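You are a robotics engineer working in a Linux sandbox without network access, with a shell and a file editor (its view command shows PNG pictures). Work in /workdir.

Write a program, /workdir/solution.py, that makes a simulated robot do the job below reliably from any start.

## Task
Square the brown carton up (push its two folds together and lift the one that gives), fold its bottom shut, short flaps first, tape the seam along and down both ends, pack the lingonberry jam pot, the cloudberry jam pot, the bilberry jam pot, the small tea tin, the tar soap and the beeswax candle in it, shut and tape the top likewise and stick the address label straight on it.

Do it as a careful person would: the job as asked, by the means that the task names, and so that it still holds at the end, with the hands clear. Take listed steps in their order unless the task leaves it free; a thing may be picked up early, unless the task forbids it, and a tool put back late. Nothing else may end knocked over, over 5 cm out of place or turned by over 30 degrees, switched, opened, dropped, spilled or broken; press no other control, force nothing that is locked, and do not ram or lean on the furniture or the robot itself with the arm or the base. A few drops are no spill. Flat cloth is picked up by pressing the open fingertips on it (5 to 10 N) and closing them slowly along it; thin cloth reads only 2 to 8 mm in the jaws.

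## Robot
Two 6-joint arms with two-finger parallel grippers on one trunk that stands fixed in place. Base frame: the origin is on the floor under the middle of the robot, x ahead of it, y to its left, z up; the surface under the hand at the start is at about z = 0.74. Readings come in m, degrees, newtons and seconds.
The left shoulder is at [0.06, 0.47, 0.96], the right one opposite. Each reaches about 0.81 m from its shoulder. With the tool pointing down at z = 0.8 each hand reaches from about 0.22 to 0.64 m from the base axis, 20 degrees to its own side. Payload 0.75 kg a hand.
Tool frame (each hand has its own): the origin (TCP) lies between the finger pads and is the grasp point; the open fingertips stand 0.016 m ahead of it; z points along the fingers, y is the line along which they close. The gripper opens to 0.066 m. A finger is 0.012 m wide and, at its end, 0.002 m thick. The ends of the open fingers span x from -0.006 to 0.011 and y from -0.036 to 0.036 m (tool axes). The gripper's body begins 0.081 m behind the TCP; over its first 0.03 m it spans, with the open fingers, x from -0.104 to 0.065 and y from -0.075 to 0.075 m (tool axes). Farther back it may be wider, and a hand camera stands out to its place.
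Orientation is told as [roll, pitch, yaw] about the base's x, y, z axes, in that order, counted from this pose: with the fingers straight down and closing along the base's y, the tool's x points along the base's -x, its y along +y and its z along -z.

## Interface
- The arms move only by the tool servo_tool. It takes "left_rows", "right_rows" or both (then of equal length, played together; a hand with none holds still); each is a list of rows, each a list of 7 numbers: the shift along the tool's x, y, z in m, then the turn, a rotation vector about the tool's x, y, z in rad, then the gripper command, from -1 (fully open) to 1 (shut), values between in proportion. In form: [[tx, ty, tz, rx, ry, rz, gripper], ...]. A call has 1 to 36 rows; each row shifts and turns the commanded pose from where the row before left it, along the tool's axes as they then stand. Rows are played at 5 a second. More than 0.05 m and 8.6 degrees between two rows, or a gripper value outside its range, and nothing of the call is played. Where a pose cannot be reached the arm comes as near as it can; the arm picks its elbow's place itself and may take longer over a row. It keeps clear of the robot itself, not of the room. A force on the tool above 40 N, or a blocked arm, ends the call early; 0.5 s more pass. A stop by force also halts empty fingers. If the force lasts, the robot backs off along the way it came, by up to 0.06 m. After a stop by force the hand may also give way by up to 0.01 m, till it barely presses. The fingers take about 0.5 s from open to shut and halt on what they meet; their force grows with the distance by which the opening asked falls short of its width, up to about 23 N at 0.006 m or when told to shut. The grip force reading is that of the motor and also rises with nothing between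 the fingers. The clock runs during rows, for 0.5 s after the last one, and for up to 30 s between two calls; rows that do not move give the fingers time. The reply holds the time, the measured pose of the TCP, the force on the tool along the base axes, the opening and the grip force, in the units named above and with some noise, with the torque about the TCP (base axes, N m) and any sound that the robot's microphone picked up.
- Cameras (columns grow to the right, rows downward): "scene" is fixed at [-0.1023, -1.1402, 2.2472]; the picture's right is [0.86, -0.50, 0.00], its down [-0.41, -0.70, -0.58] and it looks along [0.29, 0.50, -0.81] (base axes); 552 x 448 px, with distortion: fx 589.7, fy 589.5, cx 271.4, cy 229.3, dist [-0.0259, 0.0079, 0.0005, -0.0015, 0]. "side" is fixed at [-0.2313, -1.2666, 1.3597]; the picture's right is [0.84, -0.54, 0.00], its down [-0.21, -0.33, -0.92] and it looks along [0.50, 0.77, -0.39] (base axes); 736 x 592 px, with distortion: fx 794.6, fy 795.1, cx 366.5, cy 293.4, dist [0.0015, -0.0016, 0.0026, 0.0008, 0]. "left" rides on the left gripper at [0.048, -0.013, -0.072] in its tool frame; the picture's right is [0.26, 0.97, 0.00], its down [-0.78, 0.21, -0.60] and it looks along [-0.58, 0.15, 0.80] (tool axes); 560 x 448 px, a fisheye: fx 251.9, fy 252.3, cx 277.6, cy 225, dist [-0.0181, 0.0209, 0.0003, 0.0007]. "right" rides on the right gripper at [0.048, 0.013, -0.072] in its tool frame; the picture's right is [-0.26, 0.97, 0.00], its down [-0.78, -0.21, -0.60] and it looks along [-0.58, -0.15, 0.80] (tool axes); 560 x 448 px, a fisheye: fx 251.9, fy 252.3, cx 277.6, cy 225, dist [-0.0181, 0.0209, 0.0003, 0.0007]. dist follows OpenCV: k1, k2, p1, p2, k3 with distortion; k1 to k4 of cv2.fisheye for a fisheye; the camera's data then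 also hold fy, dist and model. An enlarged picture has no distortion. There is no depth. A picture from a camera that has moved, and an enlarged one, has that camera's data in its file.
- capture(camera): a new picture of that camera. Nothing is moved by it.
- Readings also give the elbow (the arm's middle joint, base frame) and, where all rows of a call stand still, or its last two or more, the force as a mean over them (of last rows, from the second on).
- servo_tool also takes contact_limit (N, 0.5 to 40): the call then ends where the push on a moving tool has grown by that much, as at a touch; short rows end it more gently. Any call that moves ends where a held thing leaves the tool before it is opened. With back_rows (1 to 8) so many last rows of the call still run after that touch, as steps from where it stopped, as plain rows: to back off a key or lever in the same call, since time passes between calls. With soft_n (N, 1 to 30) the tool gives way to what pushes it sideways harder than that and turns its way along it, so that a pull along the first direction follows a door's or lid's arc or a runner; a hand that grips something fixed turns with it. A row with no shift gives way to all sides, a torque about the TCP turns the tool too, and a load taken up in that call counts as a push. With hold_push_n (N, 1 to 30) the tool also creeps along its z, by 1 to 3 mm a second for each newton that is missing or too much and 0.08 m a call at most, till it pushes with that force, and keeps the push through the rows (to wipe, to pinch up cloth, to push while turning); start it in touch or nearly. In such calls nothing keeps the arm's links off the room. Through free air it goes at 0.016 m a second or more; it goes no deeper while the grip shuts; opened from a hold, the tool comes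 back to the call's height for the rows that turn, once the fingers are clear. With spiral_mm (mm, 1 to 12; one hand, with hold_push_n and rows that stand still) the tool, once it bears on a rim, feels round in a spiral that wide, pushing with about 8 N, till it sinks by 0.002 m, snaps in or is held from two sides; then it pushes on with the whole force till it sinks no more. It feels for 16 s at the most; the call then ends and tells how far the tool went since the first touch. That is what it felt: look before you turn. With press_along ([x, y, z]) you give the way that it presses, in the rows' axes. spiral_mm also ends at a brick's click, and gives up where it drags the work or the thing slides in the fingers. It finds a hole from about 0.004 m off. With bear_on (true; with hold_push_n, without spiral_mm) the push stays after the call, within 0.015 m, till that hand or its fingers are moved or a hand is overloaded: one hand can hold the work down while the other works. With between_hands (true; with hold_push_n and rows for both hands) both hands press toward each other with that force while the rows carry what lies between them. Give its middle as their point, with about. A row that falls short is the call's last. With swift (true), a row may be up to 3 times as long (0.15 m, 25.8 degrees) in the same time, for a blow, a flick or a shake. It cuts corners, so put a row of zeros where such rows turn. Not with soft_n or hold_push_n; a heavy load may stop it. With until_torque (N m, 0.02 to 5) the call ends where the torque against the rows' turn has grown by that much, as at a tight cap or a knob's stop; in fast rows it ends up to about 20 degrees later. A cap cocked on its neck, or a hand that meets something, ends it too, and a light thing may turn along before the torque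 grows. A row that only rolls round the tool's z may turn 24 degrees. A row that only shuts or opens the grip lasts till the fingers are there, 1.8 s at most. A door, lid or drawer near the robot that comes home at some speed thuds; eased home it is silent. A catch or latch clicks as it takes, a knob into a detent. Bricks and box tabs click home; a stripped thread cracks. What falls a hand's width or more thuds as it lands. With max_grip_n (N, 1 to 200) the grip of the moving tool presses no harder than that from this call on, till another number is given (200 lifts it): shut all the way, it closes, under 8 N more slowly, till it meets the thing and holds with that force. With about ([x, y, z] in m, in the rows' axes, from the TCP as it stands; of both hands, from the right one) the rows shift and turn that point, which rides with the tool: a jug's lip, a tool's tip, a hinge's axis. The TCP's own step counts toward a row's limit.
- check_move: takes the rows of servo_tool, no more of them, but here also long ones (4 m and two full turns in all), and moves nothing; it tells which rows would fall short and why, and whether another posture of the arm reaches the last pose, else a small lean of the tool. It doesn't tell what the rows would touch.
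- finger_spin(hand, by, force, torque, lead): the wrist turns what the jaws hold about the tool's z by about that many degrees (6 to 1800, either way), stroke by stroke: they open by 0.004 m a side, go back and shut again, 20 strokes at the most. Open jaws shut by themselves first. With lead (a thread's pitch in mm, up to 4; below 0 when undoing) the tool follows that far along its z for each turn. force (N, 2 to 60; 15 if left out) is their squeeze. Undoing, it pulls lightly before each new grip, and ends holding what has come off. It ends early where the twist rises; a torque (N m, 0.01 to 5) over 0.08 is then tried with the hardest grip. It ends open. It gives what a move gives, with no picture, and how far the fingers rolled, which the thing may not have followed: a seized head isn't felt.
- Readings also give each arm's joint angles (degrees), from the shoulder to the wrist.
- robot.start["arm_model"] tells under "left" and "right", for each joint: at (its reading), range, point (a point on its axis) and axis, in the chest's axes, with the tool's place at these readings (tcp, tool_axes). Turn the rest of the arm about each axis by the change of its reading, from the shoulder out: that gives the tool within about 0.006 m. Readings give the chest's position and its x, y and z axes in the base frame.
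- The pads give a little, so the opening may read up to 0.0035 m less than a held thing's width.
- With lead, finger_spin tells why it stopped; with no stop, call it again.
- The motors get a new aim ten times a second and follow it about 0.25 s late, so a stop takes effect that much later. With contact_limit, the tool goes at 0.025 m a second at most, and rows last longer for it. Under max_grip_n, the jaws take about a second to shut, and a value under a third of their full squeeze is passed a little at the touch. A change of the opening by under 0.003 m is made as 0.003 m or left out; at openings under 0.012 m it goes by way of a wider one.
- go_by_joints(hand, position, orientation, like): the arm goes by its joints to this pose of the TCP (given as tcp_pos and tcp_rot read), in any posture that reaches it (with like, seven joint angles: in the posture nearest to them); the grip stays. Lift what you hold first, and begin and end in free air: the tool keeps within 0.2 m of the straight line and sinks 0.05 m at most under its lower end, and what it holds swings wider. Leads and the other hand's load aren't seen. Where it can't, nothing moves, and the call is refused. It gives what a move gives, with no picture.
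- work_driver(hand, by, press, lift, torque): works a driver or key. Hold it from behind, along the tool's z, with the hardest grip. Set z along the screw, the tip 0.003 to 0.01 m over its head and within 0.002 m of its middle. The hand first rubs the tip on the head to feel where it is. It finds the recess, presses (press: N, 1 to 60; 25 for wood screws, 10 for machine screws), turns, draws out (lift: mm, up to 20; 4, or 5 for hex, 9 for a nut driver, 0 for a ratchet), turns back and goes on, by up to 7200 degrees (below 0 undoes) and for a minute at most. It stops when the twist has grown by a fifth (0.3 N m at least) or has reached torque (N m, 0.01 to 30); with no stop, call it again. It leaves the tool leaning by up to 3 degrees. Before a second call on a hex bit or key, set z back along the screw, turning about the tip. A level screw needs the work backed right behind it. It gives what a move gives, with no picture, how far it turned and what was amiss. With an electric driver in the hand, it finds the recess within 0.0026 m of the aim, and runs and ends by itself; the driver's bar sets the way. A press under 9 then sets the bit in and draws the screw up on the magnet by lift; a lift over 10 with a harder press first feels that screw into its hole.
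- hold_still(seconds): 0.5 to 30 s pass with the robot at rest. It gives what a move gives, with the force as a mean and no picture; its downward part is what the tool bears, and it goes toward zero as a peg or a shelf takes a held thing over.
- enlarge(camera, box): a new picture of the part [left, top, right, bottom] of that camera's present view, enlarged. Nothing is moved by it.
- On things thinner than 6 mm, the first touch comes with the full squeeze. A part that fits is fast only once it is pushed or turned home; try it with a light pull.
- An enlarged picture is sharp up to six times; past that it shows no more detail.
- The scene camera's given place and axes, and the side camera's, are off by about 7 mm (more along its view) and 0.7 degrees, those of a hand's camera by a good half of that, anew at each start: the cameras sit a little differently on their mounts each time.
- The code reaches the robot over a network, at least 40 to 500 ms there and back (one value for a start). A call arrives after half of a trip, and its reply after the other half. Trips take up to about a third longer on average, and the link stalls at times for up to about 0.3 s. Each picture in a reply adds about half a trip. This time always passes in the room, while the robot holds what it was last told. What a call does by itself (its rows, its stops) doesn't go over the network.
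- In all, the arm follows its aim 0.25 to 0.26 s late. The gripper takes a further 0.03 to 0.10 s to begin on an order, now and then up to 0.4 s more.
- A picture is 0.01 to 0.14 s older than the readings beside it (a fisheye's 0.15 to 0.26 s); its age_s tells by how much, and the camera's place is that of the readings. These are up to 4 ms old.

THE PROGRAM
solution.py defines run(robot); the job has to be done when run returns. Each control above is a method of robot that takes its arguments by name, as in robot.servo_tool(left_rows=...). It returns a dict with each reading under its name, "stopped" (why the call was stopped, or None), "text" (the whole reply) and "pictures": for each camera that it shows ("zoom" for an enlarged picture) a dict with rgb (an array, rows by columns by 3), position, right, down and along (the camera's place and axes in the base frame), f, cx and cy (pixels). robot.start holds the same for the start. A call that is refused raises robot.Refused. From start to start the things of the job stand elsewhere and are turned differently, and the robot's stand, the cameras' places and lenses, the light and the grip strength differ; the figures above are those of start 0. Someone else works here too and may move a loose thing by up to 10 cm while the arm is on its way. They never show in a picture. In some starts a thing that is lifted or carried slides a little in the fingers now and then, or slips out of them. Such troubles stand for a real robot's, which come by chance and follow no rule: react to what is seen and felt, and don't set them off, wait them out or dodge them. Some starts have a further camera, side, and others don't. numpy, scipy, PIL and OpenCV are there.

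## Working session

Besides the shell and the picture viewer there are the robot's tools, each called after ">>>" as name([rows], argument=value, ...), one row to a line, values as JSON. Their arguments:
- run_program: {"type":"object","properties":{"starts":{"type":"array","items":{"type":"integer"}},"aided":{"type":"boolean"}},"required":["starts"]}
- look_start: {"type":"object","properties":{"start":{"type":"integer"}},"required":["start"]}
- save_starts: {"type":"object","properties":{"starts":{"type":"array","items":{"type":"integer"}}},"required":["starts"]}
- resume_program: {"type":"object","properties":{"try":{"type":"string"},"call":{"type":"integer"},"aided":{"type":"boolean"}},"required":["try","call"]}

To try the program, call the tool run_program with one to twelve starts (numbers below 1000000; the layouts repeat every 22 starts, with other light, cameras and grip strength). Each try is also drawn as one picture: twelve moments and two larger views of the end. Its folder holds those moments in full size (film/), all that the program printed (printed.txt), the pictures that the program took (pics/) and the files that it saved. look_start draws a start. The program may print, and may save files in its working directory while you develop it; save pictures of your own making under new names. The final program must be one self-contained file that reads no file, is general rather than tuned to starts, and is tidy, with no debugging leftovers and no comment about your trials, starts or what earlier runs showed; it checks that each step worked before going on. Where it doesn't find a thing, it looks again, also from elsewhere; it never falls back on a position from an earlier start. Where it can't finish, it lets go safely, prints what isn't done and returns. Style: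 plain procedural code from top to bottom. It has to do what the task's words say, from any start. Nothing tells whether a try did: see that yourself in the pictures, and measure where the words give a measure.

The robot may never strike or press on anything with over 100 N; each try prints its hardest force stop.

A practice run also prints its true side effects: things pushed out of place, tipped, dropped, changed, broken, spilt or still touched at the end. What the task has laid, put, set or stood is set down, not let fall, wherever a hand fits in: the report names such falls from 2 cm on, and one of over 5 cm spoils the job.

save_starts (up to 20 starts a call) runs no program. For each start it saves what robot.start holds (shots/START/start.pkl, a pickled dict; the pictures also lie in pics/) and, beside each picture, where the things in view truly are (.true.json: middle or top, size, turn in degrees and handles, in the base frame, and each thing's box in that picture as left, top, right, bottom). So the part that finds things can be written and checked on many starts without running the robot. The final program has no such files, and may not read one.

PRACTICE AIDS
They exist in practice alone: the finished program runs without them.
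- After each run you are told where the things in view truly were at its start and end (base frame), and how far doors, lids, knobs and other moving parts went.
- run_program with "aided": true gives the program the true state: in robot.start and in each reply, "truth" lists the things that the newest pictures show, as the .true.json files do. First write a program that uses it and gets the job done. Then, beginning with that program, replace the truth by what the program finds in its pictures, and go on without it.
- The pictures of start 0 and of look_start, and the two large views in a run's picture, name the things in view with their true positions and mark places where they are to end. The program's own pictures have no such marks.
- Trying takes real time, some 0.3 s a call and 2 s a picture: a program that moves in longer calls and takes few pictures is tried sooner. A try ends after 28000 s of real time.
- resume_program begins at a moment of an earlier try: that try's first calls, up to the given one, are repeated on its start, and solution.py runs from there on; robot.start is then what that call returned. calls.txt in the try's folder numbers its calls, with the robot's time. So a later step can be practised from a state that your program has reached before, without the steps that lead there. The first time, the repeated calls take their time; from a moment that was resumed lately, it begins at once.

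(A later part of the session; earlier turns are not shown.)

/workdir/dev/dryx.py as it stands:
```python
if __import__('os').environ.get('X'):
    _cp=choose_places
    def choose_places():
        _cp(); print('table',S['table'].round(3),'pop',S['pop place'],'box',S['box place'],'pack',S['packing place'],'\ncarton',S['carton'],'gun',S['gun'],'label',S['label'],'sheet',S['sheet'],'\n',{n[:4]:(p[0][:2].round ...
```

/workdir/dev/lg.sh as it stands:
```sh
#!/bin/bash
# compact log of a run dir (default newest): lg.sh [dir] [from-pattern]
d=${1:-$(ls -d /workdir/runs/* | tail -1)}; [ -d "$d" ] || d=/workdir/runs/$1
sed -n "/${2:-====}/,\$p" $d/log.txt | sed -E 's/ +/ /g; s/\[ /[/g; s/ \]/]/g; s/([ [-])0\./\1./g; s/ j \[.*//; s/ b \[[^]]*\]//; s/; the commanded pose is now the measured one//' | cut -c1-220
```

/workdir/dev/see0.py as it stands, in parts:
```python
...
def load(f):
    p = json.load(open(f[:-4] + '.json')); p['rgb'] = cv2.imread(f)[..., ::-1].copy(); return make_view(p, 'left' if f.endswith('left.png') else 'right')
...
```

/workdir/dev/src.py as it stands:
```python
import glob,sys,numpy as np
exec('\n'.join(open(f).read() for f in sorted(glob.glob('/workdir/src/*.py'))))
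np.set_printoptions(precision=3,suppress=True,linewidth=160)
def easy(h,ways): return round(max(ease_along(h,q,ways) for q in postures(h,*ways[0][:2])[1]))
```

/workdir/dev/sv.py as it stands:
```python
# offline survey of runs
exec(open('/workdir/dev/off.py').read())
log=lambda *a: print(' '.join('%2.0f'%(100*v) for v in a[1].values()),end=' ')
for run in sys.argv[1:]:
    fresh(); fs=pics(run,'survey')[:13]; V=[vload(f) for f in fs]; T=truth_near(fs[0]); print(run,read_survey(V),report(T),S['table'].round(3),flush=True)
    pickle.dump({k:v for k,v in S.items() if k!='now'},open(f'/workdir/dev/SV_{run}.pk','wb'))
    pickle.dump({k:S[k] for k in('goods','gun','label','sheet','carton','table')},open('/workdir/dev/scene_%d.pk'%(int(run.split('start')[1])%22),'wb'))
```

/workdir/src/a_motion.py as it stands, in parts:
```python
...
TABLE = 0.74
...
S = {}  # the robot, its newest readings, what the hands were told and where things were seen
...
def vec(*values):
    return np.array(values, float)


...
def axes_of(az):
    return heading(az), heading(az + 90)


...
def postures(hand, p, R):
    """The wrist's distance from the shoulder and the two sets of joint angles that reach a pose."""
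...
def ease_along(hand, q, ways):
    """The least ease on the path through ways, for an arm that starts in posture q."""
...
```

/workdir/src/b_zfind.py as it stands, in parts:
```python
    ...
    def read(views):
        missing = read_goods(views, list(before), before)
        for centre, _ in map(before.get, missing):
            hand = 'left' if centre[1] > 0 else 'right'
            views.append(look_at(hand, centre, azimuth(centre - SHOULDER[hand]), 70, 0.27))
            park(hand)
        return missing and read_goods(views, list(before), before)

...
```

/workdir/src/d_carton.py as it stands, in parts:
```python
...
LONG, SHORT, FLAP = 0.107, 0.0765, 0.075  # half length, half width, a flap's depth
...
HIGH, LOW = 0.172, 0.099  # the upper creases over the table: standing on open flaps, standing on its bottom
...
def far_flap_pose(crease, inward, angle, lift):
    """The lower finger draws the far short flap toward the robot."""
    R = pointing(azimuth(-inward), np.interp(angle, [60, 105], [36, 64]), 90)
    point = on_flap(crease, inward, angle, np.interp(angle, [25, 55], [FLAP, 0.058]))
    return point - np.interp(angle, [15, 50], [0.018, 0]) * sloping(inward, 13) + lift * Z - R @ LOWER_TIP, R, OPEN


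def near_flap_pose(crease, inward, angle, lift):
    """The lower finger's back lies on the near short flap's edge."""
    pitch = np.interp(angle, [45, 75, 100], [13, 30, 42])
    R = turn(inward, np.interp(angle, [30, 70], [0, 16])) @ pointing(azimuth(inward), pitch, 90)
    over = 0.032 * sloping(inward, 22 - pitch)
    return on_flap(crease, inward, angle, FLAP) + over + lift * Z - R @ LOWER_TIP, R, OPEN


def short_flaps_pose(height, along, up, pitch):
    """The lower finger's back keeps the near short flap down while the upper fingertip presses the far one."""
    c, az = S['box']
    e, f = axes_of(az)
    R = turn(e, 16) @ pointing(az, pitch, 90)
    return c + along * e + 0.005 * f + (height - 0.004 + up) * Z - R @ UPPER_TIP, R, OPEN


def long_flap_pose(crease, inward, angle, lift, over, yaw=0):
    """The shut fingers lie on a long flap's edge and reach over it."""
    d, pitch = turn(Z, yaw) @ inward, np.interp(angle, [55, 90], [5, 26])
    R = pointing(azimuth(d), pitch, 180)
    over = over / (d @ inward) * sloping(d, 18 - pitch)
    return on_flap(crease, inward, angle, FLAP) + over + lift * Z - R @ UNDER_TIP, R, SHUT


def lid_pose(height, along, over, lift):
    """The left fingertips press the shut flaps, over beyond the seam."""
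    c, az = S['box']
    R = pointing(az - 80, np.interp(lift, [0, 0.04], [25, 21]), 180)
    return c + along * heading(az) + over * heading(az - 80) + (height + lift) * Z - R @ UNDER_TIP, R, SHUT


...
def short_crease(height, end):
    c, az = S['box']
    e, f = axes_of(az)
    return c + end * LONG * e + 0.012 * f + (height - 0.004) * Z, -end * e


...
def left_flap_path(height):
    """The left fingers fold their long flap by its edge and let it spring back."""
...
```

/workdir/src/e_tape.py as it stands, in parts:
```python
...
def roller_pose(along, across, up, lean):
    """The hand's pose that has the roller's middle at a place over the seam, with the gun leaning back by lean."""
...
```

```bash
cd /workdir && cat src/e_tape.py
```

```text
# ---------------------------------------------------------------- taping

GUN_GRIP, GUN_ROLLER = vec(-0.054, -0.0175, -0.008), vec(0.1455, -0.0535, -0.031)  # in the gun's axes, from its middle
GUN_HEIGHT = 0.029
GUN_IN_HAND = pointing(0, 52, 180)  # the gun swivels in the fingers till its handle rests on the gripper


def gun_grasp(pitch, twist=0):
    middle, az = S['gun']
    return middle + GUN_HEIGHT * Z + turn(Z, az) @ GUN_GRIP, pointing(az + twist, pitch, 180)


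def easiest_gun_path(pitch):
    """The way down to the gun's handle, turned as little as the wrist allows."""
    grips = [gun_grasp(pitch, twist) for twist in (0, -2, 2, -4, 4, -6, 6, -8, 8)]
    paths = [[in_reach('right', raised(grip, 0.16)), raised(grip, 0.08), grip] for grip in grips]
    return max(paths, key=lambda path: min(best_posture('right', path)[0], 1))


def holding_gun():
    return S['grip']['right'] == SHUT and 0.014 < gap('right') < 0.03


def take_gun():
    """Lift the gun by its handle. Should it slip out, it is taken anew and later put back where it lay first."""
    home = None
    for _ in range(6):
        path = easiest_gun_path(85)
        travel('right', (*path[0], OPEN), *path[1:])
        if not still_there('right', 'gun'):
            continue
        home, grasp = home or S['gun'], easiest_gun_path(85)[2]
        go('right', raised(grasp, 0.05))
        trim('right')
        if go('right', grasp, speed=0.08):
            set_grip('right', SHUT, rest=5)
        if holding_gun() and go('right', in_reach('right', raised(grasp, 0.1)), speed=0.05, rest=0):
            go('right', in_reach('right', raised(grasp, 0.24), 0.565), speed=0.1)
        if holding_gun():
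            S['gun'], S['gun in hand'] = home, True
            return
        go('right', (*in_reach('right', raised(grasp, 0.16)), OPEN), rest=5)
    raise GiveUp('the tape gun could not be taken')


def swing_gun(pose):
    """Carry the gun to a pose by turning the wrist's joints evenly, which keeps the gun hanging."""
    for _ in range(3):
        start, q0 = S['aim']['right'], joints('right')
        q1 = min(postures('right', *pose[:2])[1], key=lambda q: abs(q[4] - q0[4]))
        w0, w1 = (p - WRIST_TO_TCP * R[:, 2] for p, R, *_ in (start, pose))
        ways = []
        for s in np.linspace(0.1, 0.9, 9):
            w, q = w0 + s * (w1 - w0), q0 + s * (q1 - q0)
            R = pose_of('right', np.r_[postures('right', w - WRIST_TO_TCP * Z, STRAIGHT_DOWN)[1][0][:3], q[3:]])[1]
            ways.append((w + WRIST_TO_TCP * R[:, 2], R))
        if go('right', *ways, pose, speed=0.15, rate=32):
            return
    raise GiveUp('the tape gun could not be carried')


def put_gun_back():
    path = easiest_gun_path(75)
    swing_gun(in_reach('right', raised(path[2], 0.22), 0.565))
    go('right', path[1], speed=0.08)
    trim('right', free=Z)
    go('right', raised(path[2], 0.01), speed=0.05)
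    set_grip('right', OPEN)
    lift_off('right', 0.15)
    S['gun in hand'] = False


def roller_pose(along, across, up, lean):
    """The hand's pose that has the roller's middle at a place over the seam, with the gun leaning back by lean."""
    c, az = S['box']
    e, f = axes_of(az)
    x, y = sloping(e, lean - 90), sloping(e, lean)
    G = turn(e, S['cant']) @ np.c_[x, y, np.cross(x, y)]
    roller = c + along * e + across * f + (S['crease'] + 0.002 + up) * Z
    return roller + G @ (GUN_GRIP - GUN_ROLLER), G @ GUN_IN_HAND


def roller_place():
    """Where the readings put the roller: along the seam, left of it and over the lid."""
    (p, R), (c, az) = tool('right'), S['box']
    return (p + R @ GUN_IN_HAND.T @ (GUN_ROLLER - GUN_GRIP) - c - (S['crease'] + 0.002) * Z) @ turn(Z, az)


def settle_gun(pose, times=2, speed=0.05):
    for _ in range(times):
        if go('right', pose, speed=speed, rate=20):
            trim('right')


def ripped():
    """How often tape was heard to come off the roll since the last asking."""
    count, S['heard'] = S['heard'].count('rip'), ''
    return count


def press_on_wall(side, left, up, lean, steps):
    """Push the roller against an end wall, left of the seam, and draw it to the right till the tape takes.

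    The gun gives in the fingers, so the push goes on for some steps after the hand has begun to lag."""
    e, lags, touched = heading(S['box'][1]), [], 0
    settle_gun(roller_pose(side * (LONG + 0.036), left, up, lean))
    peek_roller()
    ripped()
    for along in side * np.arange(LONG + 0.024, LONG - 0.05, -0.005):
        stopped = not go('right', roller_pose(along, left, up, lean), speed=0.03)
        if ripped():
            return True
        lags.append(side * (tool('right')[0] - S['aim']['right'][0]) @ e)
        touched += bool(touched or lags[-1] > min(lags) + 0.0035)
        if stopped or touched > steps or (not touched and side * along < LONG - 0.022):
            break
        trim('right', free=e, gain=0.6)
    peek_roller()
    for across in np.arange(left - 0.007, left - 0.07, -0.007) if touched and not stopped else ():
        stopped = not go('right', roller_pose(along, across, up, lean), speed=0.03)
        if ripped():
            return True
        if stopped:
            break
    peek_roller()
    go('right', roller_pose(side * (LONG + 0.036), roller_place()[1], up, lean), speed=0.05)
    return False


def tape_wall(side, left, lean):
    for farther, up, steps in ((0, -0.016, 5), (0.016, -0.01, 6), (0.016, -0.022, 6), (0.03, -0.014, 7), (0.03, -0.003, 7)):
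        if not holding_gun():
            break
        taken = press_on_wall(side, left + farther, up + 0.004 * (side < 0), lean, steps)
        peek_roller()
        log('wall', side, taken, lean, farther)
        if taken:
            return
    raise GiveUp('the tape does not take on an end wall')


def find_seam(along, left, push):
    """Press the roller on the lid, left of the seam, and draw it to the right till the tape takes; then centre it.

    Pressed and drawn to the left, the gun would swivel in the fingers."""
    f = heading(S['box'][1] + 90)
    for farther in (0, 0.02, 0.04):
        settle_gun(roller_pose(along, left + farther, 0.03, 10), times=1)
        ripped()
        press_down('right', push, 0 * Z, rest=10)
        peek_roller()
        for step in range(8 if holding_gun() else 0):
            if ripped():
                log('   top found', step, (roller_place() * 1000).round())
                return press_down('right', push, -(0.008 if step else 0.004) * f)
            press_down('right', push, -0.005 * f)
        let_up('right', 0.03)
    raise GiveUp('the tape does not take on the seam')


def roll_along(to, push):
    """Roll over the lid with a steady push till the tape has taken at to. Where it doesn't, seek the seam anew."""
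    e = heading(S['box'][1])
    for _ in range(5):
        press_down('right', push, 0 * Z, rest=6)
        along, left, level = roller_place()
        taken, up = along, level
        while along > taken - 0.032 and not (along < -0.085 and up < level - 0.007):
            press_down('right', push, -0.012 * e, speed=0.04)
            before, (along, across, up), count = along, roller_place(), ripped()
            log('   top at', (roller_place() * 1000).round(), count)
            taken, left = (along, across) if count else (taken, left)
            if taken < to:
                return
            if along > before - 0.004:
                break
            trim('right', free=e, gain=0.4)
        if taken < to + 0.012:
            return
        peek_roller()
        let_up('right', 0.03)
        find_seam(max(taken - 0.023, -0.096), left + 0.016, push)
        if roller_place()[0] < to:
            return
    raise GiveUp('the tape does not take all along the seam')


def cut_tape():
    """Tip the gun forward on the near wall till its blade cuts, and draw it away."""
    wall, across, up = roller_place()
    for off in (0.007, 0.001, -0.005):
        go('right', *[roller_pose(wall - off - out, across, up - 0.012, lean) for lean, out in ((45, 0), (32, 0), (24, 0.002), (16, 0.001))],
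           roller_pose(wall - 0.04, across, -0.03, 25), speed=0.04, rate=15)
        log('cut low', 'snap' in S['heard'])
        go('right', roller_pose(wall - 0.04, across, 0.07, 15), speed=0.06, rate=20)
        log('cut', 'snap' in S['heard'])
        if 'snap' in S['heard']:
            return
        go('right', roller_pose(wall - 0.04, across, up - 0.012, 45), speed=0.06, rate=20)
    raise GiveUp('the tape is not cut')


def tape_seam():
    """Tape up the far wall, along the seam and down the near wall, while the left hand keeps the flaps down."""
    height, f = S['crease'], heading(S['box'][1] + 90)
    take_gun()
    S['cant'] = 0
    swing_gun(roller_pose(0.06, -0.2, 0.08, 10))
    lean = next(a for a in range(8, 60) if postures('right', *roller_pose(LONG + 0.02, 0, -0.02, a))[0] < 0.563)
    go('right', roller_pose(LONG + 0.02, -0.04, 0.07, lean + 8))
    settle_gun(roller_pose(LONG + 0.036, 0.008, 0.04, lean + 6), times=1, speed=0.1)
    tape_wall(1, 0.008, lean)
    wall, across, _ = roller_place()
    log('wall at', wall - LONG, across)
    go('right', roller_pose(wall + 0.012, across, 0, 15), roller_pose(wall + 0.006, across, 0.034, 12), speed=0.04, rate=15)
    find_seam(0.087, across + 0.004, 4)
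    peek_roller()
    roll_along(0.028, 4)
    peek_roller()
    move_hold(height, -0.04, -0.052)
    roll_along(-0.086, 3)
    peek_roller()
    along, across, _ = roller_place()
    let_up('right', 0.045)
    move_hold(height, -0.015, 0.005)
    go('right', roller_pose(along - 0.03, across, 0.04, 10), speed=0.05)
    S['cant'] = -8  # keeps the wrist from straightening during the cut
    settle_gun(roller_pose(-LONG - 0.036, across + 0.012, 0.03, 61), times=1)
    tape_wall(-1, across + 0.012, 61)
    cut_tape()
    let_up('left', 0.08)
    shift('left', 0.05 * Z + 0.1 * f)
    go('right', roller_pose(-0.05, -0.2, 0.07, 10))
    put_gun_back()
    find_box(**ALL_SHUT)
    if max(S['flaps']['left'], S['flaps']['right']) < 65:
        raise GiveUp('the tape does not hold the flaps down')
```

```bash
cd /workdir && cat dev/dry.py | head -80; cat dev/dryall.sh; cat dev/off.py | head -60; ls dev; ls /tmp/*.py
```

```text
# dry run of solution.py with an ideal robot (no physics): catches code errors and joint limits
import sys,os,numpy as np,tempfile,pickle,time
sys.path.insert(0,'/workdir/dev'); import geo
src=open('/workdir/solution.py').read(); os.chdir(tempfile.mkdtemp())
for start in sys.argv[1:] or ['11']:
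    G={}; exec(src,G); S=G['S']; out=[]; near={}
    class Robot:
        class Refused(Exception): pass
        def __init__(s):
            s.start=pickle.load(open(f'/workdir/shots/{start}/start.pkl','rb')); T=geo.truth(start)
            if 'brown carton' not in T:
                t=T['brown carton inside']; T['brown carton']=dict(name='brown carton',yaw=t['yaw'],centre=np.array(t['top'])+0.042*G['heading'](t['yaw']+90))
            g=__import__('json').load(open('/workdir/dev/guns.json'))[str(int(start)%22)]; T['red tape gun']=dict(name='red tape gun',centre=[*g[:2],0.77],yaw=g[2])
            s.start['truth']=list(T.values()); s.poses=[]
        def reply(s): return dict(S['now'],text='t:',stopped=None,pictures={},truth=None)
        def put(s,r,h,p,R,q):
            r[h+'_tcp_pos']=p; r[h+'_tcp_rot']=G['Rotation'].from_matrix(R@G['STRAIGHT_DOWN']).as_euler('xyz',degrees=True); r[h+'_joint angles']=np.insert(q*G['JOINT_SIGN'][h],2,0)
        def servo_tool(s,left_rows=None,right_rows=None,**k):
            r=s.reply()
            for h,rows in (('left',left_rows),('right',right_rows)):
                if rows:
                    p,R=G['read_tool'](h); q=G['joints'](h)
                    for w in rows:
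                        assert np.linalg.norm(w[:3])<=0.0501 and np.degrees(np.linalg.norm(w[3:6]))<=8.61 and abs(w[6])<=1
                        p=p+R@w[:3]; R=R@G['spin'](w[3:6]); q=min((q+G['wrap'](o-q) for o in G['postures'](h,p,R)[1]),key=lambda o:np.abs(o-q).sum())
                        if 'goods' in S and S['goods']:
                            names=[n for n in S['goods'] if n!=G['DEV'].get('good')]
                            for n,b in [(n,[G['good_block'](n)]) for n in names]+[('fix',G['fixtures']()[2:])]+([] if G['DEV']['stage']=='tape_seam' else [('gun',G['fixtures']()[:2])]):
                                d=G['room_for']((p,R,1.0 if w[6]>0 else -1.0),b)
                                if d<(0.008 if G['DEV'].get('good') else 0.02 if n in('fix','gun') else 0.03):
                                    key=(n[:5],h[0],[f.name for f in __import__('traceback').extract_stack() if f.name not in('go','shift','set_grip','move','call','servo_tool','feel','touch_down','lift_off')][-1]); near[key]=min(near.get(key,1),d)
                    s.put(r,h,p,R,q); r['t']=r['t']+0.2*len(rows)/(2 if left_rows and right_rows else 1); r[h+'_finger_gap']=0.047 if w[6]>0 else 0.066
            r['t']+=0.8
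            return r
        def go_by_joints(s,hand,position,orientation,like):
            r=s.reply(); r[hand+'_tcp_pos']=position; r[hand+'_tcp_rot']=orientation; r[hand+'_joint angles']=like; r['t']+=2.5; return r
        def __getattr__(s,n): return lambda **k: s.reply()
    G['START']=int(start)
    exec('''
OFFS={0:(0,-.035),1:(0,0),2:(-.05,.03),3:(0,0),4:(-.02,.08),5:(-.045,-.04),6:(.0,.13),7:(-.045,-.09),8:(0,0),9:(.03,.1),10:(.03,-.07),11:(0,.15),12:(.05,.15),13:(0,-.1),14:(.01,.1),15:(.02,-.1),16:(.04,.04),17:(-.02,.07),18:(.05,.15),19:(-.01,.02),20:(-.02,.02),21:(-.01,-.03)}
def snap(*a,**k): pass
def look(h): return {}
def read_survey(views):
    T=DEV['T']; S['toppled']=set(); S['wall angle']=2
    S['goods']={n:(flat(T[n]),T[n]['yaw']) for n in GOODS}
    S['gun']=(flat(T['red tape gun']),T['red tape gun']['yaw']); S['label']=(flat(T['address label']),T['address label']['yaw']+90)
    S['carton']=(flat(T['brown carton']),T['brown carton']['yaw']); dx,dy=OFFS[START%22]
    S['sheet']=(vec(0.7+dx,-0.36+dy,TABLE),0.)
    S['table']=vec(0.25+dx,-1.0+dy)
    import os
    if os.path.exists(f'/workdir/dev/scene_{START%22}.pk'): S.update(pickle.load(open(f'/workdir/dev/scene_{START%22}.pk','rb')))
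    if os.environ.get('JIT'):
        rng=np.random.default_rng([int(os.environ['JIT']),START]); j=lambda p,s=.004:(p[0]+rng.normal(0,s,3)*(1,1,0),p[1]+rng.normal(0,1))
        S['goods']={n:j(p) for n,p in S['goods'].items()}; S.update({k:j(S[k]) for k in('gun','label','carton','sheet')})
    DEV['T']={}
    return []
def locate(views,name,place,radius,swing,rest=()): return vec(*place[0][:2],place[1],*rest),(0 if name=='label' and radius<.02 else 1)
def find_tube():
    O,az=S['carton']; look_at('right',O+0.05*heading(az)+0.04*Z,az+125,45,0.28)
def read_box(views,radius): return vec(*S['box'][0][:2],S['box'][1],90,*(S['flaps'][k] for k in FLAPS)),1
_pu=pick_up
def pick_up(h,n,p): DEV['good']=n; return _pu(h,n,p)
_pc=place_carton
def place_carton(): DEV['good']=None; _pc()
_sf=shut_flaps
def shut_flaps(): DEV['good']=None; _sf()
_bp=best_push
def best_push():
    r=_bp(); log('PUSH',r and (r[1][0][:2].round(2),round(r[1][1]))); return r
def peek_roller(): pass
def peek_label(*a): pass
def holding_gun(): return True
def ripped():
    names=[f.name for f in traceback.extract_stack()]; S['heard']='snap'
    if 'press_on_wall' in names: return abs(roller_place()[0])<LONG+0.004
    return 1
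_sg=shift_good
def shift_good(n,*a):
    b=S['goods'][n][0]; _sg(n,*a); log('MOVE',n[:5],b[:2].round(2),S['goods'][n][0][:2].round(2))
''',G)
cd /workdir; python3 dev/mk.py "$(cat dev/ALL)" && (python3 dev/dry.py $(seq 0 10) > /tmp/a.txt 2>&1 & python3 dev/dry.py $(seq 11 21) > /tmp/b.txt 2>&1; wait; cat /tmp/a.txt /tmp/b.txt | grep -v '^GAVE' | sed 's/MOVE //g; s/  */ /g; s/0\././g; s/\[ /[/g; s/LOW EASE/E/g; s/==== end//; s/ [0-9:]*$//'| cut -c1-700)
# offline harness: real perception code on saved pictures
exec(open('/workdir/dev/src.py').read()); sys.path.insert(0,'/workdir/dev'); from mont import mont
import json,pickle,os,time
def fresh(): S.clear(); S.update(offsets={h:np.zeros(15) for h in HANDS},doubt=first_doubt(),heard='',tone=dict.fromkeys(HANDS,TABLE_TONE))
def vload(f):
    global call
    p=json.load(open(f[:-4]+'.json')); p['rgb']=cv2.imread(f)[...,::-1].copy(); h='left' if f.endswith('left.png') else 'right'; S['now']=p['now']
    call=lambda *a,**k:{'pictures':{h:p}}
    v=look(h); v['file']=f; return v
def num(f): return int(os.path.basename(f).split('_')[0][1:])
def truth_near(f,span=6):
    T={}
    for g in sorted(glob.glob(os.path.dirname(f)+'/p[0-9]*.json'),key=num):
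        if ('survey' in f and 'survey' in g) or ('survey' not in f and num(f)<=num(g)<=num(f)+span):
            for t in json.load(open(g))['truth'] or []: T.setdefault(t['name'].replace('brown carton ',''),t)
    return T
def draw(v,states,k=2):
    im=cv2.resize(v['rgb'][...,::-1],None,fx=k,fy=k,interpolation=cv2.INTER_CUBIC); fr=cv2.resize(v['free'],None,fx=k,fy=k); im[fr<.5]=im[fr<.5]*0.6
    for n,s in states.items():
        m=match(v,n,s,1.5)
        for (u,w),g,r in zip(m['uv'],m['weight'],m['rim']): cv2.circle(im,(int((u+.5)*k),int((w+.5)*k)),2 if r else 1,(255,255,0) if g>.4 else (255,0,255),-1)
    return im
def pics(run,stage,h='[lr]*t'): return sorted(glob.glob(f'/workdir/runs/{run}/p*_{stage}_{h}.png'),key=num)
def log(*a): print(*a)
def true_states(T):
    o={}
    for n,t in T.items():
        k={'red tape gun':'gun','address label':'label','brown carton':'carton'}.get(n,n)
        if k in GOODS or k in('gun','label','carton'): o[k]=vec(*t['centre'][:2],t['yaw']+90*(k=='label'))
    return o
def report(T):
    out=[]
    for k,s in true_states(T).items():
        p=S['goods'].get(k) if k in GOODS else S.get(k)
        out.append(k[:4]+(' MISSING' if p is None else ' %+.0f,%+.0f'%tuple((p[0][:2]-s[:2])*1000)+('' if k in GOODS and k!=SOAP else ',%+.1f'%wrap(p[1]-s[2],180 if k==SOAP else 360))))
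    return ' | '.join(out)
ALL
SV_087_start1.pk
SV_089_start11.pk
SV_089_start14.pk
SV_089_start5.pk
SV_089_start9.pk
SV_092_start0.pk
SV_092_start15.pk
SV_092_start18.pk
SV_092_start2.pk
SV_092_start20.pk
SV_092_start3.pk
SV_092_start5.pk
SV_092_start7.pk
SV_093_start34.pk
SV_093_start35.pk
S_084_start11.pk
S_084_start13.pk
S_084_start14.pk
S_084_start9.pk
S_085_start1.pk
S_085_start14.pk
S_085_start20.pk
S_085_start8.pk
aid.py
boxcases.py
build.py
c3.pk
cal.py
cal2.py
cal3.py
cal4.py
carve.py
cases.py
col.py
coll.py
dims.py
dims2.py
dry.py
dry_old.py
dryall.sh
dryx.py
e.py
e_close.py
e_flip.py
e_hold.py
e_overfold.py
e_short.py
e_stand.py
e_tip2.py
ed.py
er.sh
exp.py
exp_calib.py
fl.sh
flaps.py
geo.py
gunfit.py
guns.json
last.sh
lg.sh
lib.py
mk.py
mont.py
off.py
ov.py
pop.py
sb.py
scan.py
scene_0.pk
scene_1.pk
scene_11.pk
scene_12.pk
scene_13.pk
scene_14.pk
scene_15.pk
scene_18.pk
scene_2.pk
scene_20.pk
scene_3.pk
scene_5.pk
scene_7.pk
scene_9.pk
see0.py
src.py
st.py
sum.sh
sv.py
t1.py
t10.py
t11.py
t2.py
t3.py
t4.py
t5.py
t6.py
t7.py
t8.py
t9.py
tab.py
tab2.py
tb.py
theta.pk
tp.sh
tv.py
x.py
x_truth.py
/tmp/a.py
/tmp/e.py
/tmp/e1.py
/tmp/ed1.py
/tmp/ed2.py
/tmp/ed3.py
/tmp/ed4.py
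/tmp/feel.py
/tmp/g18.py
/tmp/keep.py
/tmp/mem.py
/tmp/push.py
/tmp/push2.py
/tmp/s5.py
/tmp/s6.py
/tmp/s7.py
/tmp/s8.py
/tmp/s9.py
/tmp/t.py
```

```bash
cd /workdir && ls runs | grep -E '^09[0-3]' | tr '\n' ' '; (python3 dev/sv.py 093_start28 093_start30 093_start26 2>&1 | cut -c1-300); cat > /tmp/e28.py <<'E'
exec(open('/workdir/dev/src.py').read())
import pickle,glob
for f in sorted(glob.glob('/workdir/dev/scene_*.pk'),key=lambda s:int(s.split('_')[-1][:-3])):
    d=pickle.load(open(f,'rb')); S.update(d); choose_places(); print(f[-5:-3],d['table'].round(3),'pop',S['pop place'][0][:2].round(2),'box',S['box place'][0][:2].round(3),'sheet',d['sheet'][0][:2].round(2),round(d['sheet'][1]),'gun',d['gun'][0][:2].round(2),'label',d['label'][0][:2].round(2))
def ez(h,ways): return max(ease_along(h,q,ways) for q in postures(h,*ways[0][:2])[1])
for H in (LOW,HIGH):
  print('H',H)
  for y in (-0.135,-0.115,-0.095,-0.075):
    row=[]
    for x in (0.35,0.37,0.39,0.41,0.43,0.45):
        S['box']=(vec(x,y,TABLE),-6.); S['crease']=H
        lp=left_flap_path(H)
        row.append('%4.0f/%3.0f'%(ez('left',lp),ez('left',[lid_pose(H,*s) for s in ((0.072,-0.035,0.045),(-0.065,0.02,0),(-0.015,0.005,-0.01))])))
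    print(y,*row)
E
python3 /tmp/e28.py
```

```text
090_start14 091_start14 092_start0 092_start15 092_start18 092_start2 092_start20 092_start3 092_start5 092_start7 093_start24 093_start26 093_start28 093_start29 093_start30 093_start32 093_start34 093_start35 093_start37 093_start40 94 81 63 71 83 83 093_start28 [] cart +0,+0,+0.1 | ling +1,-1 | clou +1,-2 | bilb +3,-1 | smal +2,-0 | tar  +1,-1,-0.4 | bees +3,-1 | labe +2,-2,-0.5 | gun +1,+3,+0.4 [ 0.312 -0.852]
97 83 89 91 87 90 093_start30 [] cart -2,+2,+0.6 | ling -2,-1 | clou -2,-0 | bilb +0,-2 | smal -2,-1 | tar  -1,-1,-0.0 | bees -0,-1 | labe -2,-1,+0.0 | gun -0,+4,+0.3 [ 0.262 -1.002]
98 90 92 86 93 92 093_start26 [] cart -1,+1,-0.2 | ling -1,-0 | clou -1,-1 | bilb -1,+1 | smal -1,-1 | tar  -1,-1,-0.6 | bees -1,-1 | labe -1,-1,-0.3 | gun +1,+2,+0.7 [ 0.213 -0.902]
_0 [ 0.262 -1.098] pop [ 0.39 -0.18] box [ 0.374 -0.115] sheet [ 0.72 -0.4 ] 8 gun [ 0.5  -0.74] label [ 0.6  -0.05]
_1 [ 0.262 -0.998] pop [ 0.4  -0.18] box [ 0.374 -0.115] sheet [ 0.71 -0.38] 0 gun [ 0.47 -0.68] label [ 0.6  -0.02]
_2 [ 0.213 -0.998] pop [ 0.31 -0.18] box [ 0.33  -0.115] sheet [ 0.62 -0.34] -4 gun [ 0.42 -0.6 ] label [ 0.51 -0.02]
_3 [ 0.258 -1.002] pop [ 0.4  -0.18] box [ 0.37  -0.115] sheet [ 0.7  -0.38] 0 gun [ 0.47 -0.68] label [ 0.6  -0.02]
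_4 [ 0.213 -0.902] pop [ 0.32 -0.18] box [ 0.37  -0.115] sheet [ 0.67 -0.2 ] 0 gun [ 0.48 -0.6 ] label [0.54 0.03]
_5 [ 0.213 -1.047] pop [ 0.32 -0.18] box [ 0.34  -0.115] sheet [ 0.68 -0.46] 3 gun [ 0.42 -0.77] label [ 0.54 -0.02]
_6 [ 0.312 -0.852] pop [ 0.41 -0.14] box [ 0.424 -0.115] sheet [ 0.72 -0.19] -4 gun [ 0.51 -0.52] label [0.6  0.14]
_7 [ 0.258 -1.102] pop [ 0.36 -0.18] box [ 0.37  -0.115] sheet [ 0.73 -0.45] 6 gun [ 0.5  -0.76] label [ 0.58 -0.07]
_8 [ 0.262 -1.002] pop [ 0.4  -0.18] box [ 0.374 -0.115] sheet [ 0.64 -0.34] -1 gun [ 0.53 -0.72] label [ 0.6  -0.02]
_9 [ 0.262 -0.898] pop [ 0.4  -0.18] box [ 0.374 -0.115] sheet [ 0.73 -0.32] 6 gun [ 0.51 -0.58] label [0.64 0.07]
11 [ 0.262 -0.847] pop [ 0.4  -0.13] box [ 0.374 -0.115] sheet [ 0.75 -0.16] 0 gun [ 0.51 -0.51] label [0.63 0.16]
12 [ 0.308 -0.852] pop [ 0.43 -0.17] box [ 0.42  -0.115] sheet [ 0.68 -0.18] 5 gun [ 0.54 -0.55] label [0.65 0.13]
13 [ 0.258 -1.098] pop [ 0.4  -0.18] box [ 0.37  -0.115] sheet [ 0.7  -0.48] 0 gun [ 0.47 -0.78] label [ 0.6  -0.12]
14 [ 0.262 -0.902] pop [ 0.4  -0.18] box [ 0.374 -0.115] sheet [ 0.74 -0.26] 0 gun [ 0.51 -0.58] label [0.62 0.11]
15 [ 0.262 -1.102] pop [ 0.4  -0.18] box [ 0.374 -0.115] sheet [ 0.73 -0.5 ] 5 gun [ 0.52 -0.83] label [ 0.65 -0.12]
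18 [ 0.308 -0.847] pop [ 0.43 -0.15] box [ 0.42  -0.115] sheet [ 0.75 -0.23] 0 gun [ 0.52 -0.53] label [0.65 0.13]
20 [ 0.213 -0.952] pop [ 0.34 -0.18] box [ 0.37  -0.115] sheet [ 0.68 -0.33] 3 gun [ 0.47 -0.63] label [ 0.56 -0.02]
H 0.099
-0.135    6/ 16    2/ 17   -3/ 16  -13/ 13  -15/ 10  -17/  5
-0.115   10/ 18    6/ 19    3/ 19   -2/ 16  -13/ 13  -15/  9
-0.095   12/ 21   10/ 21    7/ 22    3/ 19   -3/ 16  -13/ 12
-0.075   15/ 23   12/ 23   10/ 24    6/ 21    2/ 18   -4/ 15
H 0.172
-0.135   13/ 12    9/ 14    4/ 15   -6/ 17  -10/ 13  -17/  5
-0.115   17/ 14   14/ 15   10/ 17    4/ 18   -6/ 19  -11/ 12
-0.095   20/ 16   17/ 17   14/ 18   10/ 19    3/ 21   -6/ 18
-0.075   23/ 17   21/ 19   17/ 20   14/ 21    9/ 22    2/ 21
```

```bash
cd /workdir && cat > /tmp/e28.py <<'E'
exec(open('/workdir/dev/src.py').read())
def ez(h,ways): return max(ease_along(h,q,ways) for q in postures(h,*ways[0][:2])[1])
for H in (LOW,HIGH):
  print('H',H,'  left flap / far / near / both / rightlong / lean / cut')
  for y in (-0.12,-0.105,-0.09):
    row=[]
    for x in (0.34,0.37,0.40,0.43):
        S['box']=(vec(x,y,TABLE),-6.); S['crease']=H; S['cant']=0
        c,az=S['box']; e,f=axes_of(az)
        steps = [(0, 0.06), (0, 0.015)] + [(a, np.interp(a, [30, 60], [-0.013, -0.007])) for a in range(0, 101, 10)]+[(80, 0.005), (60, 0.02), (55, 0.12)]
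        far=ez('right',[far_flap_pose(*short_crease(H,1),*s) for s in steps]); near=ez('right',[near_flap_pose(*short_crease(H,-1),*s) for s in steps])
        both=ez('right',[short_flaps_pose(H,*s) for s in ((0.036, 0.17, 30), (0.036, 0.12, 30), (0.052, 0.078, 32), (0.062, 0.05, 35), (0.064, 0.03, 42),(0.065, 0.012, 50), (0.062, -0.004, 56), (0.058, -0.016, 58))])
        steps = [(0, 0.06), (0, 0.015)] + [(a, -0.007) for a in range(0, 81, 10)] + [(88, -0.002)]
        rl=ez('right',[long_flap_pose(c - SHORT * f + 0.012 * e + H * Z, f, a, lift, 0.025) for a, lift in steps])
        lean = next(a for a in range(8, 60) if postures('right', *roller_pose(LONG + 0.02, 0, -0.02, a))[0] < 0.563)
        S['cant']=-8
        cut=ez('right',[roller_pose(-LONG-.036,.012,.03,61),roller_pose(-LONG,.012,-.016,61)]+[roller_pose(-LONG-.005,0,-.03,l) for l in (45,32,24,16)]+[roller_pose(-LONG-.04,0,-.03,25),roller_pose(-LONG-.04,0,.07,15)])
        row.append('%4.0f/%2.0f/%2.0f/%2.0f/%2.0f/%2d/%2.0f'%(ez('left',left_flap_path(H)),far,near,both,rl,lean,cut))
    print(y,*row,sep=' | ')
E
python3 /tmp/e28.py; dev/lg.sh 093_start30 '==== *tape_seam 599' | head -70
```

```text
H 0.099   left flap / far / near / both / rightlong / lean / cut
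-0.12 |   10/38/33/16/23/ 8/11 |    5/36/30/15/29/ 8/ 9 |   -1/33/28/14/33/ 8/ 7 |  -14/29/26/14/31/ 8/ 3
-0.105 |   12/37/33/18/24/ 8/12 |    8/34/31/17/30/ 8/ 9 |    3/31/29/16/33/ 8/ 7 |   -6/27/27/16/30/ 8/ 4
-0.09 |   14/35/34/19/25/ 8/12 |   10/32/32/18/32/ 8/10 |    6/29/30/18/32/ 8/ 8 |   -1/25/28/17/29/ 8/ 5
H 0.172   left flap / far / near / both / rightlong / lean / cut
-0.12 |   18/45/32/24/24/ 8/26 |   13/40/33/23/30/ 8/23 |    6/32/30/22/37/ 8/20 |   -7/23/28/22/41/ 8/16
-0.105 |   20/43/32/25/25/ 8/26 |   16/35/34/24/31/ 8/23 |   10/27/32/24/38/ 8/20 |    0/18/30/24/40/ 8/16
-0.09 |   23/37/31/27/26/ 8/25 |   18/29/35/26/32/ 8/23 |   13/21/33/25/37/ 8/20 |    5/13/31/25/38/ 9/17
==== tape_seam 599 t1310 06:42:16
[600] t1314 T take_gun:1762 r p [.495 -.767 .914] e [-4 0 -7] [1 1 0] F [-11 7 -1] gap 66
 gun [.538 -.729 40.321] .76
 ERR still_there gun ? cpu 0
[602] t1317 take_gun:1766 r p [.506 -.775 .807] e [-3 2 -4] [0 1 0] F [-1 0 3] gap 66
[603] t1319 take_gun:1768 r p [.506 -.776 .757] e [-3 2 -4] [0 1 0] F [-10 7 3] gap 66
[604] t1321 take_gun:1769 r p [.507 -.777 .757] e [-1 1 -4] [0 1 0] F [-8 4 3] gap 22
[605] t1324 take_gun:1770 r p [.503 -.774 .834] e [-5 4 -27] [2 2 0] F [3 -3 -10] gap 22
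[606] t1327 take_gun:1771 r p [.487 -.762 .973] e [1 -1 -28] [2 3 0] F [6 -4 -7] gap 22
[608] t1337 swing_gun:1790 r p [.437 -.355 1.111] e [7 -5 -13] [-1 3 0] F [12 -1 -2] gap 22
[609] t1340 tape_seam:1943 r p [.494 -.199 1.098] e [1 -3 -14] [-1 2 0] F [-8 -4 -7] gap 22
[610] t1342 settle_gun:1824 r p [.52 -.154 1.068] e [-1 -4 -15] [-1 2 0] F [-11 -5 -6] gap 22
[611] t1344 settle_gun:1824 r p [.542 -.155 1.025] e [0 -3 -2] [-1 0 0] F [-12 -4 -5] gap 22
[612] t1345 settle_gun:1824 r p [.543 -.155 1.027] e [1 -2 -1] [0 0 0] F [-13 -5 -6] gap 22
 @613 bt=90 K=92 ft=90 lb=90 lt=90 L=88 [.397, -.043, .79] -6.0 90
 ROLLER true [153. -23. -13.] lean 9 tilt 94 yaw 9 read [145. 5. -17.] box [.392 -.12 .74] -6.0
[614] t1347 press_on_wall:1843 r p [.535 -.149 1.015] e [6 3 -12] [0 1 0] F [15 5 -4] gap 22
[615] t1349 press_on_wall:1843 r p [.53 -.15 1.021] e [5 1 -6] [0 1 0] F [17 5 -5] gap 22
[616] t1350 press_on_wall:1843 r p [.524 -.15 1.026] e [4 1 -2] [0 0 0] F [16 7 -4] gap 22
[617] t1352 press_on_wall:1843 r p [.519 -.149 1.028] e [4 1 0] [0 0 0] F [10 4 -6] gap 22
[618] t1353 press_on_wall:1843 r p [.516 -.15 1.029] e [5 0 2] [0 0 0] F [15 6 -4] gap 22
[619] t1354 press_on_wall:1843 r p [.512 -.152 1.029] e [7 -3 1] [0 -1 0] F [15 6 -4] gap 22
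[620] t1356 press_on_wall:1843 r p [.509 -.152 1.028] e [9 -4 1] [0 -1 0] F [16 5 -4] gap 22
[621] t1357 press_on_wall:1843 r p [.506 -.152 1.028] e [11 -4 1] [0 -2 0] F [14 3 -6] gap 22
[622] t1358 press_on_wall:1843 r p [.502 -.15 1.028] e [12 -3 0] [0 -1 0] F [17 5 -6] gap 22
[623] t1360 press_on_wall:1843 r p [.498 -.15 1.028] e [13 -3 1] [0 0 0] F [17 5 -6] gap 22
[624] t1361 press_on_wall:1843 r p [.495 -.151 1.029] e [15 -5 1] [0 -1 0] F [19 6 -5] gap 22
[625] t1362 press_on_wall:1843 r p [.493 -.151 1.029] e [18 -6 2] [0 -1 0] F [19 5 -6] gap 22
 @626 bt=90 K=92 ft=90 lb=90 lt=90 L=88 [.397, -.043, .79] -6.0 90
 ROLLER true [122. -21. -11.] lean 15 tilt 94 yaw 9 read [98. 4. -14.] box [.392 -.12 .74] -6.0
[627] t1364 press_on_wall:1853 r p [.49 -.154 1.03] e [16 -1 3] [0 -2 1] F [18 7 -5] gap 22
[628] t1366 press_on_wall:1853 r p [.489 -.162 1.031] e [15 -2 3] [0 -2 1] F [18 5 -6] gap 22
[629] t1368 press_on_wall:1853 r p [.488 -.168 1.032] e [15 -2 4] [0 -2 1] F [17 6 -6] gap 22
[630] t1369 press_on_wall:1853 r p [.488 -.174 1.031] e [15 0 3] [0 -2 1] F [17 6 -6] gap 22
[631] t1370 press_on_wall:1853 r p [.487 -.181 1.034] e [15 -1 6] [0 -2 1] F [18 5 -5] gap 22
[632] t1372 press_on_wall:1853 r p [.484 -.187 1.037] e [13 1 9] [0 -2 1] F [17 5 -3] gap 22
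[633] t1373 press_on_wall:1853 r p [.482 -.192 1.041] e [12 3 14] [1 -2 1] F [15 4 -1] gap 22
[634] t1375 press_on_wall:1853 r p [.48 -.196 1.042] e [11 6 15] [1 -2 1] F [14 4 0] gap 22
[635] t1376 press_on_wall:1853 r p [.48 -.202 1.043] e [12 6 15] [1 -1 1] F [13 4 1] gap 22
 @636 bt=90 K=92 ft=90 lb=90 lt=90 L=88 [.397, -.043, .79] -6.0 90
 ROLLER true [117. -69. 4.] lean 16 tilt 95 yaw 10 read [91. -43. -.] box [.392 -.12 .74] -6.0
[637] t1380 press_on_wall:1859 r p [.537 -.196 1.037] e [1 7 10] [1 2 0] F [-12 -2 -6] gap 22
 @638 bt=90 K=92 ft=90 lb=90 lt=90 L=88 [.397, -.043, .79] -6.0 90
 ROLLER true [159. -56. -3.] lean 12 tilt 96 yaw 7 read [136. -31. -5.] box [.392 -.12 .74] -6.0
wall 1 False 8 0
[639] t1383 settle_gun:1824 r p [.546 -.131 1.041] e [3 6 7] [1 2 0] F [-12 -6 -6] gap 22
[640] t1384 settle_gun:1824 r p [.547 -.136 1.021] e [4 1 -13] [-1 2 -1] F [14 6 -4] gap 22
 @641 bt=90 K=92 ft=90 lb=90 lt=90 L=88 [.397, -.043, .79] -6.0 90
 ROLLER true [163. -2. -20.] lean 12 tilt 94 yaw 7 read [140. 23. -23.] box [.392 -.12 .74] -6.0
[642] t1386 press_on_wall:1843 r p [.533 -.135 1.032] e [1 1 -1] [0 0 0] F [17 8 -4] gap 22
[643] t1388 press_on_wall:1843 r p [.528 -.135 1.033] e [1 1 -1] [0 0 0] F [17 7 -4] gap 22
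[644] t1389 press_on_wall:1843 r p [.523 -.133 1.034] e [1 1 1] [0 0 0] F [16 6 -4] gap 22
[645] t1390 press_on_wall:1843 r p [.517 -.134 1.034] e [1 0 1] [0 0 0] F [16 6 -4] gap 22
[646] t1392 press_on_wall:1843 r p [.511 -.134 1.033] e [-1 0 0] [0 0 0] F [16 6 -4] gap 22
[647] t1393 press_on_wall:1843 r p [.506 -.134 1.034] e [-1 -1 1] [0 0 0] F [15 6 -4] gap 22
[648] t1394 press_on_wall:1843 r p [.501 -.132 1.035] e [-1 1 2] [0 0 0] F [10 6 -6] gap 22
[649] t1395 press_on_wall:1843 r p [.497 -.134 1.034] e [0 -2 1] [0 -1 0] F [10 4 -6] gap 22
[650] t1397 press_on_wall:1843 r p [.495 -.135 1.037] e [3 -4 3] [0 -1 0] F [16 7 -4] gap 22
[651] t1398 press_on_wall:1843 r p [.494 -.135 1.037] e [7 -4 3] [0 -2 0] F [14 5 -3] gap 22
[652] !! ['heard: rip']
[652] t1399 press_on_wall:1843 r p [.492 -.136 1.037] e [10 -5 4] [0 -2 0] F [12 4 -5] gap 22
 @653 bt=90 K=92 ft=90 lb=90 lt=90 L=88 [.397, -.043, .79] -6.0 90
 ROLLER true [120. -6. -3.] lean 15 tilt 94 yaw 10 read [98. 20. -6.] box [.392 -.12 .74] -6.0
wall 1 True 8 .016
wall at -.009346381905221537 .020496639586400238
[654] t1403 tape_seam:1948 r p [.488 -.128 1.076] e [-2 7 -2] [0 2 0] F [-3 0 -9] gap 22
[655] t1404 settle_gun:1824 r p [.483 -.124 1.076] e [2 6 2] [0 1 0] F [9 4 -4] gap 22
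[656] t1407 press_down:247 r p [.482 -.132 1.046] e [1 -2 -28] [0 -1 0] F [8 4 -1] gap 22
 @657 bt=90 K=92 ft=90 lb=90 lt=90 L=88 [.397, -.043, .79] -6.0 90
 ROLLER true [112. -3. 6.] lean 16 tilt 94 yaw 9 read [92. 24. 2.] box [.392 -.12 .74] -6.0
```

```bash
cd /workdir && dev/lg.sh 093_start30 '==== *tape_seam 599' | sed -n '70,140p' | grep -v '@' | cut -c1-130; echo; dev/lg.sh 093_start30 '==== *tape_seam' | sed -n '1,75p' | grep -E 'gun \[|ERR|take_gun|ROLLER|top found|wall ' | cut -c1-130|head -30
```

```text
 ROLLER true [112. -3. 6.] lean 16 tilt 94 yaw 9 read [92. 24. 2.] box [.392 -.12 .74] -6.0
[658] t1409 press_down:247 r p [.484 -.137 1.04] e [3 -2 -5] [0 -1 0] F [12 4 0] gap 22
[659] t1411 press_down:247 r p [.486 -.145 1.033] e [6 -5 -7] [0 -2 0] F [9 4 -4] gap 22
[660] t1412 press_down:247 r p [.485 -.151 1.027] e [6 -6 -6] [-1 -2 1] F [14 4 -4] gap 22
[661] t1413 press_down:247 r p [.485 -.156 1.021] e [6 -6 -6] [-1 -2 0] F [14 5 -5] gap 22
[662] t1415 press_down:247 r p [.485 -.161 1.016] e [7 -6 -5] [-1 -2 0] F [15 4 -4] gap 22
[663] t1416 press_down:247 r p [.484 -.166 1.012] e [7 -6 -4] [-1 -2 0] F [14 4 -5] gap 22
[664] t1417 press_down:247 r p [.484 -.171 1.008] e [7 -6 -4] [0 -2 0] F [14 4 -5] gap 22
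[665] t1419 press_down:247 r p [.484 -.175 1.006] e [7 -5 -3] [0 -2 0] F [13 5 -3] gap 22
[666] t1420 let_up:255 r p [.482 -.178 1.025] e [5 -9 -11] [-1 -2 1] F [7 2 -11] gap 22
[667] t1423 settle_gun:1824 r p [.479 -.103 1.085] e [-4 7 12] [1 2 -1] F [-10 -6 -7] gap 22
[668] t1426 press_down:247 r p [.484 -.109 1.046] e [1 1 -27] [0 0 0] F [0 1 -1] gap 22
 ROLLER true [109. 20. 6.] lean 15 tilt 94 yaw 9 read [88. 46. 3.] box [.392 -.12 .74] -6.0
[670] t1428 press_down:247 r p [.487 -.116 1.04] e [5 -1 -7] [0 -1 0] F [4 2 -1] gap 22
[671] t1429 press_down:247 r p [.489 -.124 1.032] e [7 -4 -8] [-1 -1 0] F [8 3 -1] gap 22
[672] t1430 press_down:247 r p [.489 -.129 1.025] e [8 -4 -7] [-1 -1 0] F [10 4 -2] gap 22
[673] t1432 press_down:247 r p [.489 -.133 1.017] e [8 -4 -7] [-1 -1 0] F [11 5 -3] gap 22
[674] t1433 press_down:247 r p [.489 -.139 1.014] e [9 -4 -4] [-1 -1 0] F [10 4 -4] gap 22
[675] t1434 press_down:247 r p [.489 -.144 1.008] e [9 -4 -6] [-1 -1 1] F [12 4 -4] gap 22
[676] !! ['heard: snap']
[676] t1436 press_down:247 r p [.489 -.149 1.003] e [10 -4 -5] [-1 -1 0] F [16 5 -4] gap 22
[677] t1437 press_down:247 r p [.489 -.154 .999] e [10 -5 -5] [-1 -1 0] F [16 5 -4] gap 22
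[678] t1438 let_up:255 r p [.488 -.156 1.018] e [10 -7 -10] [-1 -1 1] F [6 2 -11] gap 22
[679] !! ['heard: rip']
[679] t1441 settle_gun:1824 r p [.478 -.084 1.088] e [-7 6 14] [1 1 -1] F [-11 -7 -8] gap 22
[680] t1444 press_down:247 r p [.486 -.089 1.047] e [1 2 -27] [0 0 -1] F [0 0 0] gap 22
 ROLLER true [109. 42. 7.] lean 15 tilt 95 yaw 7 read [88. 67. 3.] box [.392 -.12 .74] -6.0
[682] t1446 press_down:247 r p [.489 -.096 1.041] e [4 -1 -6] [0 0 0] F [3 1 0] gap 22
[683] t1448 press_down:247 r p [.491 -.103 1.033] e [7 -3 -8] [0 -1 0] F [8 4 -1] gap 22
[684] t1449 press_down:247 r p [.491 -.108 1.026] e [8 -3 -6] [0 -1 0] F [9 3 -2] gap 22
[685] t1450 press_down:247 r p [.491 -.114 1.018] e [8 -4 -8] [-1 -1 0] F [12 5 -4] gap 22
[686] t1451 press_down:247 r p [.491 -.119 1.012] e [8 -4 -7] [-1 -1 0] F [14 6 -3] gap 22
[687] t1453 press_down:247 r p [.491 -.124 1.005] e [9 -5 -7] [-1 -1 0] F [15 7 -4] gap 22
[688] !! ['heard: snap']
[688] t1454 press_down:247 r p [.491 -.128 1.004] e [9 -3 -1] [0 -1 0] F [12 6 -6] gap 22
[689] t1455 press_down:247 r p [.49 -.134 .999] e [10 -4 -5] [0 -1 0] F [15 6 -3] gap 22
[690] t1457 let_up:255 r p [.492 -.135 1.019] e [11 -5 -10] [-1 0 0] F [6 2 -11] gap 22
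GAVE UP the tape does not take on the seam
[691] t1459 let_go:2176 l p [.351 -.123 .845] e [23 -2 -1] [-4 0 3] F [1 2 18] gap 66
[692] !! ['heard: rip']
[692] t1461 lift_off:1296 l p [.326 -.119 .911] e [-2 2 -55] [2 1 0] F [4 -6 -8] gap 66
[693] t1464 let_go:2179 r p [.317 -.332 1.135] e [-5 7 21] [2 1 -1] F [9 1 -1] gap 22
[695] t1474 swing_gun:1790 r p [.492 -.764 1.003] e [-9 8 22] [3 0 0] F [-12 10 -8] gap 22
[696] t1477 put_gun_back:1798 r p [.497 -.771 .867] e [-11 6 26] [2 0 -1] F [1 -1 0] gap 22
[697] t1480 put_gun_back:1800 r p [.505 -.775 .798] e [-3 2 27] [1 0 0] F [-9 5 2] gap 21
[698] t1482 put_gun_back:1801 r p [.508 -.774 .798] e [0 3 27] [1 0 0] F [-1 0 3] gap 66
[699] t1484 lift_off:1296 r p [.509 -.773 .93] e [1 4 9] [2 1 1] F [1 -1 -4] gap 66
[700] t1487 T park:1092 l p [.362 .317 1.052] e [2 -3 -8] [0 1 0] F [9 -6 3] gap 66
[701] t1490 T park:1092 r p [.362 -.471 1.053] e [2 -1 -7] [0 1 0] F [9 0 1] gap 66
==== end 701 t1490 06:47:56

[263] t541 T take_gun:1762 r p [.496 -.764 .914] e [-3 1 -7] [0 1 0] F [-11 8 -1] gap 66
 gun [.533 -.722 34.601] .79
 ERR still_there gun ? cpu 0
[265] t543 take_gun:1766 r p [.499 -.766 .808] e [0 1 -3] [0 0 0] F [1 -1 3] gap 66
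[266] t545 take_gun:1768 r p [.498 -.766 .761] e [-1 1 0] [0 0 0] F [1 0 4] gap 66
[267] t548 take_gun:1769 r p [.498 -.766 .759] e [-1 2 -2] [0 0 0] F [-6 4 2] gap 22
[268] t551 take_gun:1770 r p [.492 -.764 .832] e [-6 4 -29] [2 3 0] F [4 -2 -11] gap 22
[269] t553 take_gun:1771 r p [.487 -.758 .973] e [-2 2 -28] [2 3 0] F [7 -3 -9] gap 22
 ROLLER true [147. 3. -12.] lean 8 tilt 99 yaw -0 read [143. 7. -17.] box [.378 -.128 .74] -7.0
 ROLLER true [121. -4. -11.] lean 13 tilt 98 yaw 4 read [104. 6. -15.] box [.378 -.128 .74] -7.0
wall 1 True 8 0
wall at -.003358372748940172 .0055417181105368385
 ROLLER true [94. 4. 14.] lean 11 tilt 99 yaw 1 read [88. 13. 11.] box [.378 -.128 .74] -7.0
 top found 0 [88. 13. 11.]
 ROLLER true [94. 3. 14.] lean 11 tilt 99 yaw 3 read [87. 13. 11.] box [.378 -.128 .74] -7.0
 ROLLER true [11. -5. 14.] lean 11 tilt 98 yaw 3 read [4. 6. 11.] box [.378 -.128 .74] -7.0
```

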